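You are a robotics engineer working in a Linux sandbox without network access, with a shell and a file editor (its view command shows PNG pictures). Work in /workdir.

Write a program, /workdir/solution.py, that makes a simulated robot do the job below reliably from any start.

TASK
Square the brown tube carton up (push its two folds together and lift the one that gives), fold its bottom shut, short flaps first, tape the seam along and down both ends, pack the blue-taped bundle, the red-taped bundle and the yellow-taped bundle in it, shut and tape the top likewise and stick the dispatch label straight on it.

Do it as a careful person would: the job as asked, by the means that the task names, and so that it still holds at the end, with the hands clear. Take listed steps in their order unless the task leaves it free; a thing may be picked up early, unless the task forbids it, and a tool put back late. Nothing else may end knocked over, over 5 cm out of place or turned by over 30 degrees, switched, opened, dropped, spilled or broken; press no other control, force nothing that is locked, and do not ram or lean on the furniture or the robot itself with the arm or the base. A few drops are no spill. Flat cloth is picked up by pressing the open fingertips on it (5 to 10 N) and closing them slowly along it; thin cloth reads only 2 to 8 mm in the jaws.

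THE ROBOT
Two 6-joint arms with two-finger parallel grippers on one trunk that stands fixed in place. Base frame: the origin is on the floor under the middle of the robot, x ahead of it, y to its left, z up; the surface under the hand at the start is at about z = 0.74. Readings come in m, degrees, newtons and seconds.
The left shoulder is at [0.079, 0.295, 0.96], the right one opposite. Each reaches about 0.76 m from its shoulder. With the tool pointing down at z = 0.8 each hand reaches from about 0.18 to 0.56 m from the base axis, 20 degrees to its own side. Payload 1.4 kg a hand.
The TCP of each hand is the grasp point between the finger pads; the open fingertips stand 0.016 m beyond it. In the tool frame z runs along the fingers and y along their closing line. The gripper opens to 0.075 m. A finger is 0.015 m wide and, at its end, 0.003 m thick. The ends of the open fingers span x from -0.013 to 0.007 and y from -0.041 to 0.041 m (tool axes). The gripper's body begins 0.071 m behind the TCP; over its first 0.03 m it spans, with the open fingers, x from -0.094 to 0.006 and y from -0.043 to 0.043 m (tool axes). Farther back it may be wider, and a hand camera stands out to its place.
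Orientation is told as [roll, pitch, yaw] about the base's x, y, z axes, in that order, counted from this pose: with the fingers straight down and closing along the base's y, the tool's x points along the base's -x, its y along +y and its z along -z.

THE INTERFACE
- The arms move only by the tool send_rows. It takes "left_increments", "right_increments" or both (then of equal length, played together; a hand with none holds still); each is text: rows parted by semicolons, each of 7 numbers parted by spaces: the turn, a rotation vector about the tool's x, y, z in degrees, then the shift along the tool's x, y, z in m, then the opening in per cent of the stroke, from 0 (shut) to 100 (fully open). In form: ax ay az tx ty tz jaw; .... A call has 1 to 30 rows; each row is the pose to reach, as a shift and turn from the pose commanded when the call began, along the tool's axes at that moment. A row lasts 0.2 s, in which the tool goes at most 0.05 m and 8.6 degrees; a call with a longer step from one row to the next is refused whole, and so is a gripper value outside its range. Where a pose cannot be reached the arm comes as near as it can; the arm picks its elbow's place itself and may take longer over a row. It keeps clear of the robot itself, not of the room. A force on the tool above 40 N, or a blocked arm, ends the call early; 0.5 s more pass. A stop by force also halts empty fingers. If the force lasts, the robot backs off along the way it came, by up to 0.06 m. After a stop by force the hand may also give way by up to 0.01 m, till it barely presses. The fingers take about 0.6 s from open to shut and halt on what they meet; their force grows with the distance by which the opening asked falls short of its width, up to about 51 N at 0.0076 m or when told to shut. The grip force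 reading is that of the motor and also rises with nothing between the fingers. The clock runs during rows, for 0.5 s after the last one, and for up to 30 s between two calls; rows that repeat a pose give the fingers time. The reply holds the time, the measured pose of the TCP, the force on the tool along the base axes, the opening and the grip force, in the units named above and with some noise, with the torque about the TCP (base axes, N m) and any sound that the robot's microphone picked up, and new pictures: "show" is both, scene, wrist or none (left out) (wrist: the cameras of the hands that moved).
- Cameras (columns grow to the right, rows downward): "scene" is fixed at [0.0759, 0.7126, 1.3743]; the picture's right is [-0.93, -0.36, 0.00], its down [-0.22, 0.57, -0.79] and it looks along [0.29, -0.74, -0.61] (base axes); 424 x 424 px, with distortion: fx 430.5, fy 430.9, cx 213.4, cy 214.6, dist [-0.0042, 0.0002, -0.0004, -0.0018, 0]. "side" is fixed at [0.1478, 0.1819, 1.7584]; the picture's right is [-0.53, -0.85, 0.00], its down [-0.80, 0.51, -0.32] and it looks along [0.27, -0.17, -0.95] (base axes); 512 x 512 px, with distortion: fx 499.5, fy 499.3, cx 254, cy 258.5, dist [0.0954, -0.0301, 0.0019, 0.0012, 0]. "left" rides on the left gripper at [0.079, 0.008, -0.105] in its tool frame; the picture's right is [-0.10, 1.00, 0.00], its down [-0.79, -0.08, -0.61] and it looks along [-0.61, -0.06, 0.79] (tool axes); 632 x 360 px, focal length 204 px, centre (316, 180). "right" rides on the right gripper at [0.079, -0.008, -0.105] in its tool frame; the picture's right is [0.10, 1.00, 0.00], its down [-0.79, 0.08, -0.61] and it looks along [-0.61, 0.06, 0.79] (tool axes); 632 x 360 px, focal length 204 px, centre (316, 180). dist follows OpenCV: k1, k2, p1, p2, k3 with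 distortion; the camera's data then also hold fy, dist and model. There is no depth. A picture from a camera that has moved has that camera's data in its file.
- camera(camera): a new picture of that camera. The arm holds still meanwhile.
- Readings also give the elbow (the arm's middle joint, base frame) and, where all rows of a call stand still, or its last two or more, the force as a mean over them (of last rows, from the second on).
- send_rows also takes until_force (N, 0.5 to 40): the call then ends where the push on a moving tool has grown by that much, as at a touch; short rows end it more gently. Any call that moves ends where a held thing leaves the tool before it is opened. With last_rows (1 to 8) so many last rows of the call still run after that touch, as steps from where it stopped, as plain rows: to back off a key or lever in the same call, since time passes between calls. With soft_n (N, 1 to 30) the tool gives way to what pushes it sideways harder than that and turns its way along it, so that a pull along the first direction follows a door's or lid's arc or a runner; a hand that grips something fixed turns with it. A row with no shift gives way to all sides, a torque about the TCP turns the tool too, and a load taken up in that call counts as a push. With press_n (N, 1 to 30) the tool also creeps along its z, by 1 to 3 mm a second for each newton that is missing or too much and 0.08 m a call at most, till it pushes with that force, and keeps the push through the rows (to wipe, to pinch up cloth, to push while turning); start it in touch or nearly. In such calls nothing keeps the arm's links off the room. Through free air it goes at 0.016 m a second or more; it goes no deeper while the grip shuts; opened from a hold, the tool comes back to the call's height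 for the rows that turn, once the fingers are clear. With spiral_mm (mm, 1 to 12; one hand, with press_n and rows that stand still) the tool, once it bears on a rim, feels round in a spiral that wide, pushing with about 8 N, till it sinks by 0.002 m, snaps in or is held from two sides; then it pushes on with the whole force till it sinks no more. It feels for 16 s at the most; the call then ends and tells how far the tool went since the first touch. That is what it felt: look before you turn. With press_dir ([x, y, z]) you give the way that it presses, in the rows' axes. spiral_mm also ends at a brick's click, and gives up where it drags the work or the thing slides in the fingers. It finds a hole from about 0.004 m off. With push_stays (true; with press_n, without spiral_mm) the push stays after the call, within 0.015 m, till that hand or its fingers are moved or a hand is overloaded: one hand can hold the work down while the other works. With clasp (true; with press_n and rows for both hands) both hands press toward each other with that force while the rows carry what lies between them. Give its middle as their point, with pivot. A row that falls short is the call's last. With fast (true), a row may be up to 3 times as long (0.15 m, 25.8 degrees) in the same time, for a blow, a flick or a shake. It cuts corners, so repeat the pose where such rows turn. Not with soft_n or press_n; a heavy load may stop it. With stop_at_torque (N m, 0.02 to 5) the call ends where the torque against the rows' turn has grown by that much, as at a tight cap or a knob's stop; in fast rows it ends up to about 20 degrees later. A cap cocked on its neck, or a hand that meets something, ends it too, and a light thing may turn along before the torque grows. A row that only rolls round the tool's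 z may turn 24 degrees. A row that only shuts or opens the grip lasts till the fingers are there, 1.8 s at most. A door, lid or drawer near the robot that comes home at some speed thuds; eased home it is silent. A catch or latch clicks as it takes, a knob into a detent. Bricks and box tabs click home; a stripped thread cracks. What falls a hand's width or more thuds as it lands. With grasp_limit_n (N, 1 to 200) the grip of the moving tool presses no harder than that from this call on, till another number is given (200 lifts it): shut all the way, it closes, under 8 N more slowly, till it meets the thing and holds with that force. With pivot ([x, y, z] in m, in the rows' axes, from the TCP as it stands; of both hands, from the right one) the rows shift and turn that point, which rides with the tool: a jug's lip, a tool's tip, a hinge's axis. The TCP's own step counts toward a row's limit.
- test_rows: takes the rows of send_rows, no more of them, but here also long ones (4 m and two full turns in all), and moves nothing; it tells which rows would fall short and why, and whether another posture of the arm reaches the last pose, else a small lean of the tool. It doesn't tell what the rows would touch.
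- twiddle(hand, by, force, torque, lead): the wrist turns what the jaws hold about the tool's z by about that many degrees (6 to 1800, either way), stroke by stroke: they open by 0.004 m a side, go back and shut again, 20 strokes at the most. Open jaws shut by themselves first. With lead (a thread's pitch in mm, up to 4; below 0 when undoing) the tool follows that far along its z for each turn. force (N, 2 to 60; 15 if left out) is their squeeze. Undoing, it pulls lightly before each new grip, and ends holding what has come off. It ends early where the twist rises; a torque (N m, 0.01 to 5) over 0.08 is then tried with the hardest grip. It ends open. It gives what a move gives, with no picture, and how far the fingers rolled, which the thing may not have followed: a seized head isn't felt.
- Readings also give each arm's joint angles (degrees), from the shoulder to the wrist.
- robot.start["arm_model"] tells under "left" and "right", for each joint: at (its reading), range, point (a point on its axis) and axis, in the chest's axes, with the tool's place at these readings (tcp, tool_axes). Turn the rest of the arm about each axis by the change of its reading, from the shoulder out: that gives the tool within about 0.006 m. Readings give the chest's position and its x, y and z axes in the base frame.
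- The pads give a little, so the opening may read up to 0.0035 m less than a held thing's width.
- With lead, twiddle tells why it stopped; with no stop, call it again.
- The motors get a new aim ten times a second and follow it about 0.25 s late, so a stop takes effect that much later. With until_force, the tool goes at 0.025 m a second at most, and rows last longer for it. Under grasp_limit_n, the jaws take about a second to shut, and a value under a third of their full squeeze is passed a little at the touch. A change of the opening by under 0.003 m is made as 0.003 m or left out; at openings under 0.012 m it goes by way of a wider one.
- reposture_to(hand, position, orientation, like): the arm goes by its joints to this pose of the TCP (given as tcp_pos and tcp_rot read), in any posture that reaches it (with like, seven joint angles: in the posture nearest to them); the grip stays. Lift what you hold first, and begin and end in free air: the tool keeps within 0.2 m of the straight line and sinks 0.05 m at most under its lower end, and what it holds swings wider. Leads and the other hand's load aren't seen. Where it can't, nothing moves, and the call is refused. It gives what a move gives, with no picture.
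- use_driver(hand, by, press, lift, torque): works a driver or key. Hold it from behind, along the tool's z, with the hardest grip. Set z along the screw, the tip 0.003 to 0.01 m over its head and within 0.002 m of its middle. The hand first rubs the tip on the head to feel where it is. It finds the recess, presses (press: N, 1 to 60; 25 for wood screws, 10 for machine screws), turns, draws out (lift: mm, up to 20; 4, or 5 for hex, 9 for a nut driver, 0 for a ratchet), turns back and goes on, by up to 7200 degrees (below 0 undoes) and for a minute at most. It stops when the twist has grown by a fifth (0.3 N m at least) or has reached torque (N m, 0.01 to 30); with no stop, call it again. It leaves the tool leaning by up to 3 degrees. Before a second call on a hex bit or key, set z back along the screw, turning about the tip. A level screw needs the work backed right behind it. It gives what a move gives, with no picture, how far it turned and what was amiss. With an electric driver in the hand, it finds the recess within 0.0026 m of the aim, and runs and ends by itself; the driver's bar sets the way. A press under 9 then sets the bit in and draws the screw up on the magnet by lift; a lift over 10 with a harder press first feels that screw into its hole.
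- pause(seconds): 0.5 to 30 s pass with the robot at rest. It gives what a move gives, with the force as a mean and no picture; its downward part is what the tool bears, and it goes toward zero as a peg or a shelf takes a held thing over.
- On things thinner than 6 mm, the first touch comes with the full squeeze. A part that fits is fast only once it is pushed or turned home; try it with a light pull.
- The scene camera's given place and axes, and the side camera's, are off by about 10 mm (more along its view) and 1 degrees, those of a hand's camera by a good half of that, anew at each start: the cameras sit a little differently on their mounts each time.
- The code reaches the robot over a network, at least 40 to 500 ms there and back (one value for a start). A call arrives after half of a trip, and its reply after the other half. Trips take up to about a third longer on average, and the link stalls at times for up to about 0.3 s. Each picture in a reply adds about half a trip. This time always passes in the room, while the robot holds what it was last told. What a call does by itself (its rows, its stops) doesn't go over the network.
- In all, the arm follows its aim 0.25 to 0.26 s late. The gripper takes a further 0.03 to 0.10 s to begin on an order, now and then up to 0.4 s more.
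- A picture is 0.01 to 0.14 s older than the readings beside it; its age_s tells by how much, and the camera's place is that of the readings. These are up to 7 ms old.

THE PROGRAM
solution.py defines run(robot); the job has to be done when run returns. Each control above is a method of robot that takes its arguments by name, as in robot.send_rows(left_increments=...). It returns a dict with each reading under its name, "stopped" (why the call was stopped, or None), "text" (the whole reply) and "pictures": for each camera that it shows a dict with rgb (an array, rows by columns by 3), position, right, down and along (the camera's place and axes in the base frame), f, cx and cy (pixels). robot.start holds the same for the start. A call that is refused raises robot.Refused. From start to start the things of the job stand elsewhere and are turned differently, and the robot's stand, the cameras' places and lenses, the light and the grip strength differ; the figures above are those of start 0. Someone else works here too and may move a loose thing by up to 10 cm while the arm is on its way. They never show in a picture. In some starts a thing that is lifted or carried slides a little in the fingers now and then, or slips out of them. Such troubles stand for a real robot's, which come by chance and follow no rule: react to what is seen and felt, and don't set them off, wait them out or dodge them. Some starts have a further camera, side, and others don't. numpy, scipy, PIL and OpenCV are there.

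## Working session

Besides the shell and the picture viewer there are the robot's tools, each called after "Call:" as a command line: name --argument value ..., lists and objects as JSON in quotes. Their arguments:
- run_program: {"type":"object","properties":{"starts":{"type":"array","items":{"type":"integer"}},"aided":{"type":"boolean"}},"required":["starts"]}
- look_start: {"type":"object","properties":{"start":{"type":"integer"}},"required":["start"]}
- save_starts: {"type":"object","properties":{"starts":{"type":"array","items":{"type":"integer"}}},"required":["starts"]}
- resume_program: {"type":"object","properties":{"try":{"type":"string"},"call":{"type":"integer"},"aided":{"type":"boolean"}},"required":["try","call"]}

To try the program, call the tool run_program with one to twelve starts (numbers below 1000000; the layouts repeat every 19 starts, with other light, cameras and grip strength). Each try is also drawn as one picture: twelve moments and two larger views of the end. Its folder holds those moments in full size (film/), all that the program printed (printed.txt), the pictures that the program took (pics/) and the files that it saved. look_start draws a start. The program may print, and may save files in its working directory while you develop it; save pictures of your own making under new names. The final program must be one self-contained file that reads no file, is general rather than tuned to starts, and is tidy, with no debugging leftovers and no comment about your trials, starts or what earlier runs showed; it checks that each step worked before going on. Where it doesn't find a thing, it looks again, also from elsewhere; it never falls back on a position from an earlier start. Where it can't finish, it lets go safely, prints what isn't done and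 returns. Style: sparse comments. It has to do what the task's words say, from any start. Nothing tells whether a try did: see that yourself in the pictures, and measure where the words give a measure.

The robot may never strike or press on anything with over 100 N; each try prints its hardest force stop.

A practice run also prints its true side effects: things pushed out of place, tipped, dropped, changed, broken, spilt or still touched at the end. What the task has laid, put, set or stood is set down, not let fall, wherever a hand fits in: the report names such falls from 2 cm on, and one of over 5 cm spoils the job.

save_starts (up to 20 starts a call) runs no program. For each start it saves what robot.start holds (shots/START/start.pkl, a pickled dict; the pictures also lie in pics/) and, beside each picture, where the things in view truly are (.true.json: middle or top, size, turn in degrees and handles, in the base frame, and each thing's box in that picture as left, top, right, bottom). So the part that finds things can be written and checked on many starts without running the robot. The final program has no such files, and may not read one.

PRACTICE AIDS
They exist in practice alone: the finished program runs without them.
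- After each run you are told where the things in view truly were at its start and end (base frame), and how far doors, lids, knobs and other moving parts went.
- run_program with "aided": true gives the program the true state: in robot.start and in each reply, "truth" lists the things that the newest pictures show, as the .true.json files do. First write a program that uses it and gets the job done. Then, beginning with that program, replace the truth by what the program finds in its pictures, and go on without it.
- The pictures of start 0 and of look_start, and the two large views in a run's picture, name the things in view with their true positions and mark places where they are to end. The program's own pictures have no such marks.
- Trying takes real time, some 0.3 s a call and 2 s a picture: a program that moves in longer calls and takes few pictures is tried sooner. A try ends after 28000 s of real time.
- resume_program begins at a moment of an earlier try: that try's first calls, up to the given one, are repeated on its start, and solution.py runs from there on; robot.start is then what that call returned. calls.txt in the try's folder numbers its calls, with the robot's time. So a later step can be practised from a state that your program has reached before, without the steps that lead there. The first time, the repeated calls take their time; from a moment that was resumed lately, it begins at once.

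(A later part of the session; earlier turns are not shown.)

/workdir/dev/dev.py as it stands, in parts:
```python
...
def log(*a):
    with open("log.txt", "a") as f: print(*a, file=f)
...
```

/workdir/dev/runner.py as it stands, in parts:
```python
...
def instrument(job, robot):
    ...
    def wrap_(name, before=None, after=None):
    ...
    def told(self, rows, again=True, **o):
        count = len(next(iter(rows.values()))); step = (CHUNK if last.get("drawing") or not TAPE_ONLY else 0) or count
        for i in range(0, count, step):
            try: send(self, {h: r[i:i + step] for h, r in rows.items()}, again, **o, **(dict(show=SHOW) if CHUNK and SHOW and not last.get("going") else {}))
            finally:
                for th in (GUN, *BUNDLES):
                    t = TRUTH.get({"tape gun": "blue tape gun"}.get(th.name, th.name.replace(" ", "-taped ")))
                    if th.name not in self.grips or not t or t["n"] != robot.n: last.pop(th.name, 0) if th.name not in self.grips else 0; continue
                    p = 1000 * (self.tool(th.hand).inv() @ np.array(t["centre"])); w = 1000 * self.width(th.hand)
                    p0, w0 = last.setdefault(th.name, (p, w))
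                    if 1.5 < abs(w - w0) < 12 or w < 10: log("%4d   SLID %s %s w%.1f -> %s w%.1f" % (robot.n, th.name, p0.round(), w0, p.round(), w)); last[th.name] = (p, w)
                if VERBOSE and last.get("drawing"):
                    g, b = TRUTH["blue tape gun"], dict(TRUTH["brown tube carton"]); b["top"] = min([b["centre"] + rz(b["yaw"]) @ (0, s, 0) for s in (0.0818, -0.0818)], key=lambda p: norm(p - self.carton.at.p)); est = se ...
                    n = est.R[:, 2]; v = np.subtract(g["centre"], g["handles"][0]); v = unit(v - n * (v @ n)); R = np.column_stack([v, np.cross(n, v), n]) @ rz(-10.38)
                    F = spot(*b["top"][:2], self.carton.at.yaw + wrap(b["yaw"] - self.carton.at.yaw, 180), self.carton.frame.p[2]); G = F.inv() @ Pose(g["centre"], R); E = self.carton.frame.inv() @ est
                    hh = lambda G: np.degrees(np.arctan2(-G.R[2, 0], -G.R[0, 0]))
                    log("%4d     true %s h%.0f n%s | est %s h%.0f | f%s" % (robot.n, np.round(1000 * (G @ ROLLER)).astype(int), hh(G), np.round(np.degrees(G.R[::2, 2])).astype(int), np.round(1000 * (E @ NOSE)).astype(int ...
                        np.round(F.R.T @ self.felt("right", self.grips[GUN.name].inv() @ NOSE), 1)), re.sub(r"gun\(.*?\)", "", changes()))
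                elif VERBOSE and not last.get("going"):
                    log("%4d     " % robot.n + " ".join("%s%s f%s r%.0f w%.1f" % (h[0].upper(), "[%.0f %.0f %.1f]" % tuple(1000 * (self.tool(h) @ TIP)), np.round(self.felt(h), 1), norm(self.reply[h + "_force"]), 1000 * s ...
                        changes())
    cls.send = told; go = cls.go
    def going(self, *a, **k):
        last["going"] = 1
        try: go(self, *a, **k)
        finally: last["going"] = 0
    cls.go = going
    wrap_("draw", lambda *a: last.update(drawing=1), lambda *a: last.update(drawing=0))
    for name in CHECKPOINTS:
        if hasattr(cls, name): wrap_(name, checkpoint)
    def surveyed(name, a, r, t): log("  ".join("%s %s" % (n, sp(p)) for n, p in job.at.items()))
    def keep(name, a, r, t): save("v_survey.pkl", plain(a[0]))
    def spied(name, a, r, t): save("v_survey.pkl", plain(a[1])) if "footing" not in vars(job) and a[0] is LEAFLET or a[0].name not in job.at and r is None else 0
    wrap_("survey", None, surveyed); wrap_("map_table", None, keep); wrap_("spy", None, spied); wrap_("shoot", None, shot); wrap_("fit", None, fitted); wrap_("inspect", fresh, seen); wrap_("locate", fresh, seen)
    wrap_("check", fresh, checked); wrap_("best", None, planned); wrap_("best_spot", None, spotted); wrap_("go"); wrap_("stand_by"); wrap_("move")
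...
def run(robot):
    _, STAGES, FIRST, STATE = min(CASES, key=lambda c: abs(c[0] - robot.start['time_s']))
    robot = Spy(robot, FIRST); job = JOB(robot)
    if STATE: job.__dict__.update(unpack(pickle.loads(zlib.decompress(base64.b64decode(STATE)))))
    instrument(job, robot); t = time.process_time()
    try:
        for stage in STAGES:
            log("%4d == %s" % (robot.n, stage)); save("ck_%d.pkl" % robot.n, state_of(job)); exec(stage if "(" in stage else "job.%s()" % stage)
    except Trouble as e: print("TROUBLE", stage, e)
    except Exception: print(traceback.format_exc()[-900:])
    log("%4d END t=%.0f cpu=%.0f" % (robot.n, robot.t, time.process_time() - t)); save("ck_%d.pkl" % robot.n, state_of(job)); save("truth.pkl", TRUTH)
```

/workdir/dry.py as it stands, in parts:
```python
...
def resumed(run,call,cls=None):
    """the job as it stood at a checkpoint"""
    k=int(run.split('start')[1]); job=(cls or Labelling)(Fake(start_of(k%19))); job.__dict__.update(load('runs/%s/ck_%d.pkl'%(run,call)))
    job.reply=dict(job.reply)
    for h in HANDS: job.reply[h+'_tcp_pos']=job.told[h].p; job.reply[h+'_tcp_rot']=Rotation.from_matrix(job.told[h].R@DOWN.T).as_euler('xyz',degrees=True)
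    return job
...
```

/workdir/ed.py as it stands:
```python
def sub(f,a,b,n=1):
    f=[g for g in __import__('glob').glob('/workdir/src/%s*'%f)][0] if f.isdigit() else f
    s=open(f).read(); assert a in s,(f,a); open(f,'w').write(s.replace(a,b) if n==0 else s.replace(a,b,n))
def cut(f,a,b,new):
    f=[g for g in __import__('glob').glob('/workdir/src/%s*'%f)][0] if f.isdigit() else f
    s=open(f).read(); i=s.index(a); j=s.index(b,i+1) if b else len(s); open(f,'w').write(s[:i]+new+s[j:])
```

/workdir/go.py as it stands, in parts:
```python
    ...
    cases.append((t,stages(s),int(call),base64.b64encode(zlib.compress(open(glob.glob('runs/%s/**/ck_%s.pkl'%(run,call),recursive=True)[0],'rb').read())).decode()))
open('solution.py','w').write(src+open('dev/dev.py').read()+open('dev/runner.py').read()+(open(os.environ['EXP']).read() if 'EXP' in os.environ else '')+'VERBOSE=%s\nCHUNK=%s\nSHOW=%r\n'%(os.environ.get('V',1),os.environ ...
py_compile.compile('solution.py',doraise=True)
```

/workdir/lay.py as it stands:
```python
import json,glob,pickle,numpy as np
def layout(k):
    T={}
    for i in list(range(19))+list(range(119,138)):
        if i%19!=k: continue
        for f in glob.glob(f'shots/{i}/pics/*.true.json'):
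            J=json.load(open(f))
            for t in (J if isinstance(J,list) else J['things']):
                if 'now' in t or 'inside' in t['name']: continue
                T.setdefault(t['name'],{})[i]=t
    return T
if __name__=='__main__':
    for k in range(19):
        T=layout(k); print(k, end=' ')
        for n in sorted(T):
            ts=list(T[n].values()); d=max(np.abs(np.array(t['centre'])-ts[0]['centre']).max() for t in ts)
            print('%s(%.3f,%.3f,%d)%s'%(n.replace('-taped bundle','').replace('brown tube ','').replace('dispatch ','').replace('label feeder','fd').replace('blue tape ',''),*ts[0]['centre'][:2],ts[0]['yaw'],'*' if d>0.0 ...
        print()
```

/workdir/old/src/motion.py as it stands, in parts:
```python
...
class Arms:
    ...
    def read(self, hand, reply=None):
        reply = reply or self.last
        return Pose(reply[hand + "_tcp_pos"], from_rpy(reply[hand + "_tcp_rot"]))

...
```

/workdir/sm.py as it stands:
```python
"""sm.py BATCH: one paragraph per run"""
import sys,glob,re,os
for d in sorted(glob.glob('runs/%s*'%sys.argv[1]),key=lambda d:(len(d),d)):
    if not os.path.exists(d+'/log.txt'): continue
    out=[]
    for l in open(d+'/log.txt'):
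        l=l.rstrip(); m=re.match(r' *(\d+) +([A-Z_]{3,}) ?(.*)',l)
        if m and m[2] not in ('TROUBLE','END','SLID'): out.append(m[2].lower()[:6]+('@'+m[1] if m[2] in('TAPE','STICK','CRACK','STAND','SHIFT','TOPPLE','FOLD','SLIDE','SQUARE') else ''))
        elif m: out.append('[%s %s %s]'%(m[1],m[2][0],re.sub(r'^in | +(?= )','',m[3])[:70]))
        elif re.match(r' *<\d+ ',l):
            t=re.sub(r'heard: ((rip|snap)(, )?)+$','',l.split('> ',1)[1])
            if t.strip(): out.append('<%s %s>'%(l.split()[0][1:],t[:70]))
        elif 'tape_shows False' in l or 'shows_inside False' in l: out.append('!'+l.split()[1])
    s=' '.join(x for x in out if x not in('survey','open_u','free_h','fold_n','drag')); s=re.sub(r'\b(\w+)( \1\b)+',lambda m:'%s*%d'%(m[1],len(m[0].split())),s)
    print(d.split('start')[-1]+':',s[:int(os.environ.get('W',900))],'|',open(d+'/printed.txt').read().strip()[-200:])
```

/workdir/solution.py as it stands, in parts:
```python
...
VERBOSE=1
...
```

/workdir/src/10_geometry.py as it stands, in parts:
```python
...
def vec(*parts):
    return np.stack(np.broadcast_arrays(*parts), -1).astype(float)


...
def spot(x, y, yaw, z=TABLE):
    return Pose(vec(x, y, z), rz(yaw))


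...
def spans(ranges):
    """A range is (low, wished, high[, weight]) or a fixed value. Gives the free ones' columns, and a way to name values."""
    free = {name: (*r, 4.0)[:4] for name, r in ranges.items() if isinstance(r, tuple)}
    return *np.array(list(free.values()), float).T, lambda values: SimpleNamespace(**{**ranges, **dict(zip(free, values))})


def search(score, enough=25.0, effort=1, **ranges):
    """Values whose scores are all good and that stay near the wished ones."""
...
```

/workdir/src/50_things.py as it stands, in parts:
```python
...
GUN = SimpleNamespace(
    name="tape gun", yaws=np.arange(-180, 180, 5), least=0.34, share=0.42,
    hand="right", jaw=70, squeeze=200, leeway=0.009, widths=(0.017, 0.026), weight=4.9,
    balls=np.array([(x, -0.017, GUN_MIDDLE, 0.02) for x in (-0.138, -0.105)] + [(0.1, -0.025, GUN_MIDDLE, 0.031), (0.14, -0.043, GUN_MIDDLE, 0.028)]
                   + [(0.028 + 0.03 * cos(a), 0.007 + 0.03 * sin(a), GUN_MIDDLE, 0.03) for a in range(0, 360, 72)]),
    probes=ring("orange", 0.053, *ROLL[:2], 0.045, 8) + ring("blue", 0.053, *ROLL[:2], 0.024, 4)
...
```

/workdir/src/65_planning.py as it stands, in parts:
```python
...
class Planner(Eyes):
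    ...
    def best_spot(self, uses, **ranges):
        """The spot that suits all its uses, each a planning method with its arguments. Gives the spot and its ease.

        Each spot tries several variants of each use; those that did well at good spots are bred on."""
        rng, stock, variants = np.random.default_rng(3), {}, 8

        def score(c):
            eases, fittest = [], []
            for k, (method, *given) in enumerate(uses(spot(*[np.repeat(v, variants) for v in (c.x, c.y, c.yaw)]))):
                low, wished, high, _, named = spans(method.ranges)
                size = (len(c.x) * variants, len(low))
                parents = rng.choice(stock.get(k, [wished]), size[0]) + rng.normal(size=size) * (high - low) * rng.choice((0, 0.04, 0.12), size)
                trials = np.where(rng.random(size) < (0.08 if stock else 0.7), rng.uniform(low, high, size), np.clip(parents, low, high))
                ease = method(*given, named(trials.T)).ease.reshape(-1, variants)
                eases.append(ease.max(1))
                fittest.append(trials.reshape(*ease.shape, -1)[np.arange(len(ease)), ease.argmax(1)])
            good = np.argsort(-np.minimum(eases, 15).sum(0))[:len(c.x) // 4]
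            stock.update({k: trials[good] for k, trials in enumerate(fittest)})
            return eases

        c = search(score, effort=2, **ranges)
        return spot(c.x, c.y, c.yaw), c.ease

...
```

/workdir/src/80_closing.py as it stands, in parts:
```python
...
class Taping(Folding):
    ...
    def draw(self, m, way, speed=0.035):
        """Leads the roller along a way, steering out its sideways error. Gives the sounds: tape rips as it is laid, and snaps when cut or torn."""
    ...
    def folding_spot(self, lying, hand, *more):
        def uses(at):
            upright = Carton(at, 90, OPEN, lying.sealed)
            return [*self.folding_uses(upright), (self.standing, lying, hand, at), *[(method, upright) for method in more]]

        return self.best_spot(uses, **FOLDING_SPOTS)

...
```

```bash
cd /workdir; W=1000 python3 sm.py 135 | cut -c1-1100; cat runs/135_start26/printed.txt | tail -5 | cut -c1-300; tail -5 runs/135_start26/log.txt | cut -c1-200
```

```text
19: park*3 slide@103 slide@118 crack@131 slide@158 slide@172 slide@185 slide@198 crack@211 square@236 stand@255 crease <276 the left wrist leant on something, up to 6 N> <277 the left wrist leant on something, up to 5 N> crease trap roll_i haul flatte tape@367 turn_g lay_ta slide@463 topple@477 stand@493 put_in <527 stopped in row 1 (left hand): the held thing left the tool; the comman> [527 T put_in: a move was cut short (stopped in row 1 (left hand): the held] put_in [555 S blue bundle [17. 5. 8.] w37.8 -> [ 4. -8. 17.] w35.3] [556 S blue bundle [ 4. -8. 17.] w35.3 -> [ 4. -14. 18.] w46.2] put_in [577 S red bundle [14. -3. 9.] w38.1 -> [ 6. -2. 6.] w46.2] put_in [598 S yellow bundle [15. 3. 6.] w38.1 -> [ 6. -9. 10.] w46.2] spread*2 crease*2 trap roll_i haul flatte tape@731 lay_ta stick@810 take_l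 lay_la wipe finish turn_g [875 E t=1352 cpu=205] | 
20: park*3 slide@103 crack@118 square@141 stand@162 crease*2 trap roll_i haul flatte tape@268 turn_g lay_ta topple@365 stand@387 put_in [424 S blue bundle [ 3. -5. 10.] w38.4 -> [-2. 10. 11.] w46.4] put_in [446 S red bundle [ 2. -6. 9.] w38.4 -> [-0. 11. 13.] w46.4] put_in [468 S yellow bundle [-6. 4. 9.] w38.4 -> [-0. 8. 14.] w46.1] crease*2 trap roll_i haul flatte tape@570 lay_ta [653 T lay_tape: the tape does not run along the seam and down both ends] tape@662 lay_ta stick@736 take_l*2 lay_la wipe finish turn_g [809 E t=1442 cpu=148] | 
22: park*3 slide@68 crack@84 square@113 stand@133 crease [155 T crease: a short flap has caught on a long one] spread [172 T spread: the flap is not in the fingers] spread [190 T spread: the flap is not in the fingers] spread [208 T spread: the flap is not in the fingers] spread*2 [241 T spread: the flap is not in the fingers] spread [259 T spread: the flap is not in the fingers] spread [277 T spread: the flap is not in the fingers] spread [295 T spread: the flap is not in the fingers] [295 E t=472 cpu=70] | TROUBLE close the flap is not in the fingers
25: park*3 slide@106 crack@121 square@149 <162 stopped in row 4 (right hand): the held thing left the tool; the comma> [162 T move: a move was cut short (stopped in row 4 (right hand): the hel] [183 T locate: the carton cannot be made out] slide@191 crack@205 square@229 <240 stopped in row 5 (right hand): the held thing left the tool; the comma> [240 T move: a move was cut short (stopped in row 5 (right hand): the hel] <250 stopped in row 5 (right hand): the held thing left the tool; the comma> [250 T move: a move was cut short (stopped in row 5 (right hand): the hel] [262 T locate: the carton cannot be made out] slide@270 crack@284 square@309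 stand@328 crease*2 trap roll_i haul flatte tape@434 lay_ta slide@514 topple@529 stand@545 put_in [580 S blue bundle [-5. 4. 8.] w38.1 -> [ 0. 3. 10.] w46.2] put_in [601 S red bundle [-3. 1. 7.] w38.1 -> [ 2. 10. 12.] w46.5] put_in [622 S yellow bundle [-3. 4. 9.] w38.1 -> [ 3. 5. 11.] w46.2] crease*2 trap roll_i haul flatte tape@727 lay_ta stick@807  | 
26: park*3 slide@101 crack@116 square@144 | 
27: park*3 slide@104 crack@119 square@145 stand@165 crease*2 trap roll_i haul flatte tape@271 turn_g lay_ta [306 T lay_tape: the carton is not where it was] tape@324 lay_ta slide@403 topple@417 stand@433 put_in [468 S blue bundle [-18. 1. 9.] w38.5 -> [ 3. 8. 10.] w46.2] put_in [489 S red bundle [-32. 1. 10.] w38.5 -> [-9. 12. 15.] w46.2] put_in [512 S yellow bundle [32. -2. 10.] w38.5 -> [-6. 6. 12.] w46.2] spread*2 [538 T spread: the flap is not in the fingers] spread [556 T spread: the flap is not in the fingers] spread [574 T spread: the flap is not in the fingers] spread [592 T spread: the flap is not in the fingers] spread [610 T spread: the flap is not in the fingers] spread [628 T spread: the flap is not in the fingers] spread [646 T spread: the flap is not in the fingers] spread [664 T spread: the flap is not in the fingers] [664 E t=1171 cpu=136] | TROUBLE close the flap is not in the fingers
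28: park*3 slide@101 crack@117 square@140 stand@160 crease*2 trap roll_i haul flatte tape@276 lay_ta [295 T lay_tape: the carton is not where it was] tape@313 lay_ta [330 T lay_tape: the carton is not where it was] tape@348 lay_ta [365 T lay_tape: the carton is not where it was] tape@383 lay_ta slide@461 topple@475 stand@491 put_in <525 the left forearm leant on something, up to 5 N> [526 S blue bundle [-9. 2. 8.] w38.2 -> [-5. 9. 9.] w46.2] put_in [542 T put_in: the carton is not where it was] put_in <576 the left forearm leant on something, up to 5 N> <577 the left forearm leant on something, up to 5 N> [577 S red bundle [-7. 3. 8.] w38.2 -> [-2. 11. 17.] w46.2] put_in [600 S yellow bundle [ 1. -4. 10.] w38.2 -> [ 5. 17. 28.] w46.2] spread crease <624 the left wrist leant on something, up to 4 N> crease trap roll_i haul flatte tape@714 lay_ta [733 T lay_tape: the carton is not where it was] tape@751 lay_ta [768 T lay_tape: the carton is not where it was] tape@786 lay_ta [803 T lay_tape:  | TROUBLE close the carton is not where it was
29: park*3 slide@101 crack@117 square@142 stand@161 crease*2 trap roll_i haul flatte tape@267 turn_g lay_ta <339 the left upper arm leant on something, up to 4 N> slide@363 slide@377 topple@391 stand@407 put_in [445 S blue bundle [ 6. -8. 10.] w38.4 -> [ 2. 14. 5.] w46.2] put_in [468 S red bundle [ 8. -9. 9.] w38.4 -> [ 4. 17. 13.] w46.2] put_in [491 S yellow bundle [-10. 7. 13.] w38.4 -> [ 2. 14. 10.] w46.2] crease*2 trap roll_i haul flatte tape@594 lay_ta <647 right hand out of reach, approached as far as the arm can: row 4 (row > [647 T move: a move was cut short (out of reach)] [658 E t=1122 cpu=139] |                                                                                                                                                                ~~~~~~~~~~^^^^^^^^^^
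KeyError: 'tape gun'
30: park*3 slide@90 slide@105 crack@118 square@142 stand@162 crease*2 trap roll_i haul flatte tape@275 turn_g lay_ta [374 T lay_tape: the tape does not run along the seam and down both ends] tape@383 lay_ta <434 the left upper arm leant on something, up to 8 N> <435 the left upper arm leant on something, up to 10 N> <436 the left upper arm leant on something, up to 10 N> [458 T lay_tape: the tape does not run along the seam and down both ends] tape@467 lay_ta [542 T lay_tape: the tape does not run along the seam and down both ends] tape@550 turn_g lay_ta [641 T lay_tape: the tape does not run along the seam and down both ends] tape@650 lay_ta [731 T lay_tape: the tape does not run along the seam and down both ends] tape@739 lay_ta <778 left hand out of reach, approached as far as the arm can: row 7 (row 7> [778 T move: a move was cut short (out of reach)] <782 heard: snap, thud> [809 T locate: the carton cannot be made out] [829 T locate: the carton cannot be made out] [829 E t=1546 cpu=26 | TROUBLE close the carton cannot be made out
31: park*3 slide@103 slide@118 crack@131 square@157 stand@176 crease <197 the left wrist leant on something, up to 5 N> <198 the left wrist leant on something, up to 4 N> crease trap roll_i haul flatte tape@282 lay_ta slide@364 topple@378 stand@394 put_in [420 T check_grip: the blue bundle has slid in the fingers] put_in [456 S blue bundle [-2. -3. 8.] w38.3 -> [-6. -5. 12.] w46.2] put_in [477 S red bundle [ 0. -2. 8.] w38.3 -> [-5. 1. 9.] w46.2] put_in [498 S yellow bundle [-4. -5. 7.] w38.1 -> [-5. -4. 9.] w46.2] spread*2 crease*2 trap roll_i haul flatte tape@636 lay_ta stick@716 take_l*2 lay_la wipe finish [774 E t=1470 cpu=172] | 
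33: [71 T survey: not found: blue bundle] [71 E t=106 cpu=12] | TROUBLE survey not found: blue bundle
34: park*3 slide@97 crack@112 square@135 <150 stopped in row 5 (right hand): the held thing left the tool; the comma> [150 T move: a move was cut short (stopped in row 5 (right hand): the hel] [170 T locate: the carton cannot be made out] slide@178 crack@192 square@216 <230 stopped in row 4 (right hand): the held thing left the tool; the comma> [230 T move: a move was cut short (stopped in row 4 (right hand): the hel] slide@239 crack@253 square@277 stand@296 crease <317 the left wrist leant on something, up to 5 N> <318 the left wrist leant on something, up to 5 N> crease trap roll_i haul flatte tape@419 turn_g lay_ta topple@514 stand@530 put_in <549 stopped in row 14 (left hand): the force on the tool passed its limit > [549 T move: a move was cut short (stopped in row 14 (left hand): the for] put_in [590 T stand_by: there is no room for the arms] put_in park <601 stopped in row 3 (left hand): the arm was blocked (hand on something o> [601 T move: a move was cut short (stopped in row 3 (l | TROUBLE pack a move was cut short (stopped in row 27 (left hand): the arm was blocked (hand o
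 157     L[521 185 781.9] f[0.1 0.2 0.4] r10 w0.0 
 159     R[491 -127 951.7] f[-0.1 -0.1  0.4] r2 w45.1 car(513 4 742 -95) lw79
 163   inspect True L(0.502 -0.005 -96.7) c79 f[  0  -2   1 -10] share [0.76] n 432 true(0.513 0.004 0.742 -95.0)
 163 == stand_up
 163   plan grasping 58 [facing=0.934 lean=9.75 along=-0.000203 bend=15] 0.1s
```

```bash
cd /workdir; free -m; cat /sys/fs/cgroup/memory.max /sys/fs/cgroup/memory.peak /sys/fs/cgroup/memory.events 2>/dev/null; ls -la runs/135_start26 | head -30 | cut -c20-100; tail -3 runs/135_start26/calls.txt; cat > t5.py <<'EOF'
from dry import *
import resource
job=resumed('135_start26',163); t=time.time()
print(resource.getrusage(0).ru_maxrss/1e3)
print(job.folding_spot(job.carton,'right'),time.time()-t,resource.getrusage(0).ru_maxrss/1e3)
EOF
./py t5.py
```

```text
               total        used        free      shared  buff/cache   available
Mem:            3984         382        2777          13        1075        3601
Swap:              0           0           0

t agent     4096 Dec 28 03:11 .
t agent     4096 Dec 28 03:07 ..
t agent     3191 Jan  1  1970 calls.txt
t agent     2665 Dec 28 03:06 ck_0.pkl
t agent   281054 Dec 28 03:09 ck_101.pkl
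t agent   281364 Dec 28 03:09 ck_116.pkl
t agent   281372 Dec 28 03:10 ck_144.pkl
t agent   281372 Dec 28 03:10 ck_163.pkl
t agent   280447 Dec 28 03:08 ck_48.pkl
t agent   280699 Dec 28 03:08 ck_67.pkl
t agent   280877 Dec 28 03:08 ck_84.pkl
t agent     4096 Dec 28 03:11 film
t agent  1241102 Jan  1  1970 film.png
t agent     7522 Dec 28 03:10 log.txt
t agent   142389 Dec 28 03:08 o_0054.jpg
t agent    58622 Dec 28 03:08 o_0059.jpg
t agent   135459 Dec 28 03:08 o_0067.jpg
t agent   144249 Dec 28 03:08 o_0071.jpg
t agent    61581 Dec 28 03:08 o_0076.jpg
t agent   146665 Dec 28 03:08 o_0084.jpg
t agent   141276 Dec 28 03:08 o_0088.jpg
t agent    58712 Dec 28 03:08 o_0093.jpg
t agent   151365 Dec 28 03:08 o_0101.jpg
t agent   207463 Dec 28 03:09 o_0109.jpg
t agent   210256 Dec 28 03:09 o_0116.jpg
t agent   200761 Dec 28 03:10 o_0123.jpg
t agent   201489 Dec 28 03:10 o_0144.jpg
t agent   202434 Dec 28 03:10 o_0151.jpg
t agent   209556 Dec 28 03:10 o_0163.jpg
161 243.9 s camera
162 244.1 s camera
163 244.2 s camera
128.188
(<lib.Pose object at 0x7f359fbe29f0>, np.float64(36.51483926545646)) 11.383646011352539 379.088
```

```bash
cd /workdir; cat > e1.py <<'EOF'
from ed import *
cut('65','        def score(c):\n            eases, fittest','        c = search(score, effort=2','''        def rated(spots):
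            for k, (method, *given) in enumerate(uses(spot(*np.repeat(spots, variants, 0).T))):
                low, wished, high, _, named = spans(method.ranges)
                size = (len(spots) * variants, len(low))
                parents = rng.choice(stock.get(k, [wished]), size[0]) + rng.normal(size=size) * (high - low) * rng.choice((0, 0.04, 0.12), size)
                trials = np.where(rng.random(size) < (0.08 if stock else 0.7), rng.uniform(low, high, size), np.clip(parents, low, high))
                ease = method(*given, named(trials.T)).ease.reshape(-1, variants)
                yield np.column_stack([ease.max(1), trials.reshape(*ease.shape, -1)[np.arange(len(ease)), ease.argmax(1)]])

        def score(c):
            fittest = [np.vstack(parts) for parts in zip(*map(rated, np.array_split(vec(c.x, c.y, c.yaw), len(c.x) // 60)))]
            eases = [trials[:, 0] for trials in fittest]
            good = np.argsort(-np.minimum(eases, 15).sum(0))[:len(c.x) // 4]
            stock.update({k: trials[good, 1:] for k, trials in enumerate(fittest)})
            return eases

''')
sub('dev/runner.py','''END t=%.0f cpu=%.0f" % (robot.n, robot.t, time.process_time() - t))''','''END t=%.0f cpu=%.0f MB=%.0f" % (robot.n, robot.t, time.process_time() - t, __import__("resource").getrusage(0).ru_maxrss / 1e3))''')
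sub('dev/runner.py','''if VERBOSE and last.get("drawing"):''','''if VERBOSE and last.get("drawing") and GUN.name in self.grips:''')
sub('dev/runner.py','''if 1.5 < abs(w - w0) < 12 or w < 10:''','''if 1.5 < abs(w - w0) < 6 or w < 10:''')
sub('dev/runner.py','''    wrap_("draw", lambda *a: last.update(drawing=1), lambda *a: last.update(drawing=0))''','''    draw = cls.draw
    def drawing(self, *a, **k):
        last["drawing"] = 1
        try: return draw(self, *a, **k)
        finally: last["drawing"] = 0
    cls.draw = drawing''')
EOF
python3 e1.py; ./py t5.py; ./rg 135_start22 148 190 200 "plan hauling" | head -44
```

```text
128.604
(<lib.Pose object at 0x7f8c9c09fe90>, np.float64(36.624824048696865)) 11.374348878860474 140.692
 152 inspect True C(0.391 0.126 112.9) c80 f[0 2 -1 4] share [0.81] n 402 true(0.317 0.107 0.871 -66.0)
 153 L[441 -16 1002.9] f[0.1 -0.3 -0.] r1 w0.0 car(317 107 871 -66)
 154 L[439 42 996.0] f[0.6 4.1 -14.9] r19 w0.0 b(365 369 758 -44) car(313 160 871 -63) bt7 ft-4 lw73 rb2
 155 L[435 -3 1034.1] f[0.5 -0.5 -0.1] r3 w0.0 car(307 155 871 -63) bt1 ft1 rb-2
 155 TROUBLE in crease: a short flap has caught on a long one
 155 FREE_HANDS t=279
 163 locate None C(0.382 0.169 116.8) c73 f[-2 3 1 3] share [0.95, 0.95, 0.85, 0.76, 0.54, 0.48, 0.43] n 260 true(0.307 0.155 0.871 -63.0)
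 163 taped False 
 163 plan spreading 25 [lean=63.1 along=0.0617] 0.1s
 163 plan spreading 38 [lean=72.5 along=0.0929] 0.1s
 163 plan spreading 38 [lean=72.5 along=0.0929] 0.1s
 163 SPREAD 1 right t=287
 163 plan spreading 38 [lean=72.5 along=0.0929] 0.1s
 165 R[315 -43 1114.3] f[-0. 1. -0.3] r1 w29.6 
 169 inspect True C(0.383 0.169 116.8) c73 f[0 1 -1 3] share [0.92] n 276 true(0.307 0.155 0.871 -63.0)
 170 R[346 71 980.1] f[-0.2 0.9 -0.5] r3 w29.6 car(309 173 882 -61) lt2 lw70 rb1
 171 R[346 72 980.3] f[-0.4 0. 0.] r2 w0.0 car(310 161 871 -61)
 172 R[345 71 978.4] f[0.2 0.8 0.1] r3 w0.0 
 172 TROUBLE in spread: the flap is not in the fingers
 172 FREE_HANDS t=304
 175 R[361 39 1030.6] f[0.4 0.1 0.6] r7 w0.0 
 181 locate None C(0.384 0.173 118.3) c70 f[-1 3 3 3] share [0.95, 0.95, 0.87, 0.75, 0.53, 0.47, 0.46] n 281 true(0.310 0.161 0.871 -61.0)
 181 taped False 
 181 plan spreading 25 [lean=62.4 along=0.0603] 0.1s
 181 plan spreading 31 [lean=71.9 along=0.0861] 0.1s
 181 plan spreading 31 [lean=71.9 along=0.0861] 0.1s
 181 SPREAD 1 right t=317
 181 plan spreading 31 [lean=71.9 along=0.0861] 0.1s
 183 R[290 19 1120.2] f[0. 0.4 -0.2] r2 w30.0 
 187 inspect True C(0.386 0.174 118.9) c70 f[0 2 -2 2] share [0.94] n 296 true(0.310 0.163 0.872 -61.0)
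 188 R[349 86 980.4] f[-0.7 0. -0.2] r6 w30.0 car(310 182 887 -59) lw69
 189 R[347 86 980.3] f[-0.2 0.2 -0.] r1 w0.0 car(317 164 871 -58)
 190 R[347 86 979.2] f[-0.1 -0.4 -0.1] r7 w0.0 
 190 TROUBLE in spread: the flap is not in the fingers
 190 FREE_HANDS t=334
```

```bash
cd /workdir; cat > cr.py <<'EOF'
import sys,glob,re
for d in sorted(sum([glob.glob('runs/%s*'%a) for a in sys.argv[1:]],[])):
    st={}; out=[]; L=open(d+'/log.txt').read().split('\n'); wait=0
    for l in L:
        if re.search(r' (CREASE|SPREAD)',l): wait=1; cur=l.split()[1][:2]+l.split()[2]
        m=re.search(r'inspect \w+ C\S+ \S+ \S+ c(\d+) f\[(.*?)\]',l)
        if m and wait==1:
            wait=2; e=m[2].split(); top=st.get('fb',0)>80
            cur+=' c%s/%s e%s,%s t%s,%s'%(m[1],st.get('lw'),e[1],e[3],st.get('ft' if top else 'fb'),st.get('bt' if top else 'bb')); n=0; mx=0
        elif wait==2 and re.search(r' f\[',l) and 'inspect' not in l:
            f=[float(x) for x in re.search(r' f\[(.*?)\]',l)[1].split()]; mx=max(mx,sum(x*x for x in f)**.5); n+=1
            if n==3: wait=0; out.append(cur+' F%.0f'%mx)
        for k,v in re.findall(r' ([fblr][btw])(-?\d+)(?= |$)',l): st[k]=int(v)
    print(d.split('start')[1],' | '.join(out[:7]))
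EOF
python3 cr.py 135 134 | cut -c1-260; ./rg 135_start27 514 540 170 "plan hauling" | head -30
```

```text
2 
19 CR2 c87/84 e2,2 t0,1 F4 | CR0 c88/88 e1,1 t0,-2 F4 | SP1 c87/91 e5,-1 t1,0 F3 | SP3 c90/91 e-7,6 t-7,0 F5 | CR2 c91/91 e-7,-7 t-7,-6 F2 | CR0 c91/91 e-5,-8 t-7,-6 F4
20 CR2 c82/83 e2,2 t0,1 F3 | CR0 c87/88 e1,-2 t0,-2 F4 | CR2 c90/90 e2,2 t1,0 F3 | CR0 c89/90 e2,3 t1,0 F3
22 CR2 c80/80 e2,4 t0,3 F15 | SP1 c73/73 e1,3 t0,3 F1 | SP1 c70/70 e2,2 t0,3 F1 | SP1 c68/69 e-2,3 t0,3 F6 | SP1 c72/71 e-1,3 t-1,3 F3 | SP3 c73/71 e-6,3 t-6,3 F1 | SP3 c73/71 e-6,3 t-6,3 F2
25 CR2 c80/80 e2,2 t0,1 F4 | CR0 c86/88 e0,-1 t0,-2 F3 | CR2 c91/89 e3,2 t2,1 F3 | CR0 c90/89 e2,1 t2,1 F3
26 
27 CR2 c82/81 e1,1 t0,1 F4 | CR0 c86/88 e1,-1 t0,-2 F4 | SP1 c91/89 e3,5 t3,3 F2 | SP3 c90/89 e-7,5 t-6,3 F2 | SP3 c90/89 e-8,4 t-6,3 F4 | SP3 c88/89 e-7,5 t-6,3 F4 | SP3 c89/89 e-8,5 t-6,3 F4
28 CR2 c80/79 e1,2 t0,1 F4 | CR0 c87/88 e1,-1 t0,-2 F4 | SP1 c92/89 e4,1 t1,1 F3 | CR2 c92/89 e-7,2 t-6,1 F3 | CR0 c90/89 e-7,0 t-6,1 F3
29 CR2 c76/77 e2,1 t0,1 F5 | CR0 c87/88 e2,0 t0,-2 F4 | CR2 c89/90 e2,2 t1,0 F3 | CR0 c90/90 e3,2 t1,0 F3
30 CR2 c83/83 e2,2 t0,1 F4 | CR0 c87/88 e1,0 t0,-1 F4
31 CR2 c85/85 e1,1 t0,1 F3 | CR0 c87/88 e0,0 t0,-2 F4 | SP1 c88/89 e5,4 t1,0 F2 | SP3 c88/89 e-6,6 t-6,0 F4 | CR2 c90/89 e-6,-6 t-6,-6 F3 | CR0 c90/89 e-8,-8 t-6,-6 F4
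33 
34 CR2 c83/83 e1,0 t0,1 F4 | CR0 c87/88 e1,-1 t0,-2 F5
 514 shows_inside True 
 514 == close
 514 taped False 
 514 plan spreading 33 [lean=72.9 along=0.096] 0.1s
 514 plan spreading 44 [lean=39.7 along=0.0844] 0.1s
 514 plan spreading 44 [lean=39.7 along=0.0844] 0.1s
 514 SPREAD 1 right t=954
 514 plan spreading 44 [lean=39.7 along=0.0844] 0.1s
 516 R[274 -402 984.4] f[-0.2 0.1 0.7] r1 w29.6 
 520 inspect True C(0.386 0.001 86.2) c91 f[5 3 -2 5] share [0.87] n 395 true(0.311 0.004 0.792 85.0)
 521 R[303 -79 903.5] f[0.2 0.9 -1.9] r4 w29.6 
 522 R[302 -79 901.9] f[-0.1 0.2 -0.6] r1 w2.6 
 523 R[303 -80 902.3] f[-0.3 -0.7 1.2] r3 w2.6 
 524 R[283 -81 898.6] f[-1.1 -1.1 -1.] r2 w2.6 ft-16
 525 R[293 -81 901.3] f[-0.7 -1. 1.7] r3 w2.6 ft-6
 526 R[294 -82 901.0] f[-0.3 -0.7 0.7] r2 w22.6 
 527 R[288 -109 937.8] f[-0.5 -0.8 1.8] r3 w22.6 
 530 inspect True C(0.384 -0.001 86.6) c91 f[3 -6 -2 5] share [0.9] n 450 true(0.309 0.004 0.792 85.0)
 530 taped False 
 530 plan spreading 25 [lean=82.4 along=0.0687] 0.1s
 530 plan spreading 46 [lean=69 along=0.0934] 0.1s
 530 plan spreading 46 [lean=69 along=0.0934] 0.1s
 530 SPREAD 3 right t=976
 530 plan spreading 46 [lean=69 along=0.0934] 0.1s
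 531 R[288 -109 938.1] f[-0.4 -0.8 1.5] r0 w29.6 
 535 inspect True C(0.386 0.001 86.0) c90 f[4 -7 -1 5] share [0.79] n 396 true(0.309 0.004 0.792 85.0)
 536 R[459 -103 900.9] f[-0.1 2.4 -0.4] r4 w29.6 b(354 20 765 179) car(314 15 792 90) lt2 r(452 7 765 179) y(402 12 765 179)
 537 R[458 -102 901.1] f[0.4 2.2 -0.3] r3 w0.0 
 538 R[457 -102 900.1] f[-0.3 1.9 -0.2] r3 w0.0 
 538 TROUBLE in spread: the flap is not in the fingers
```

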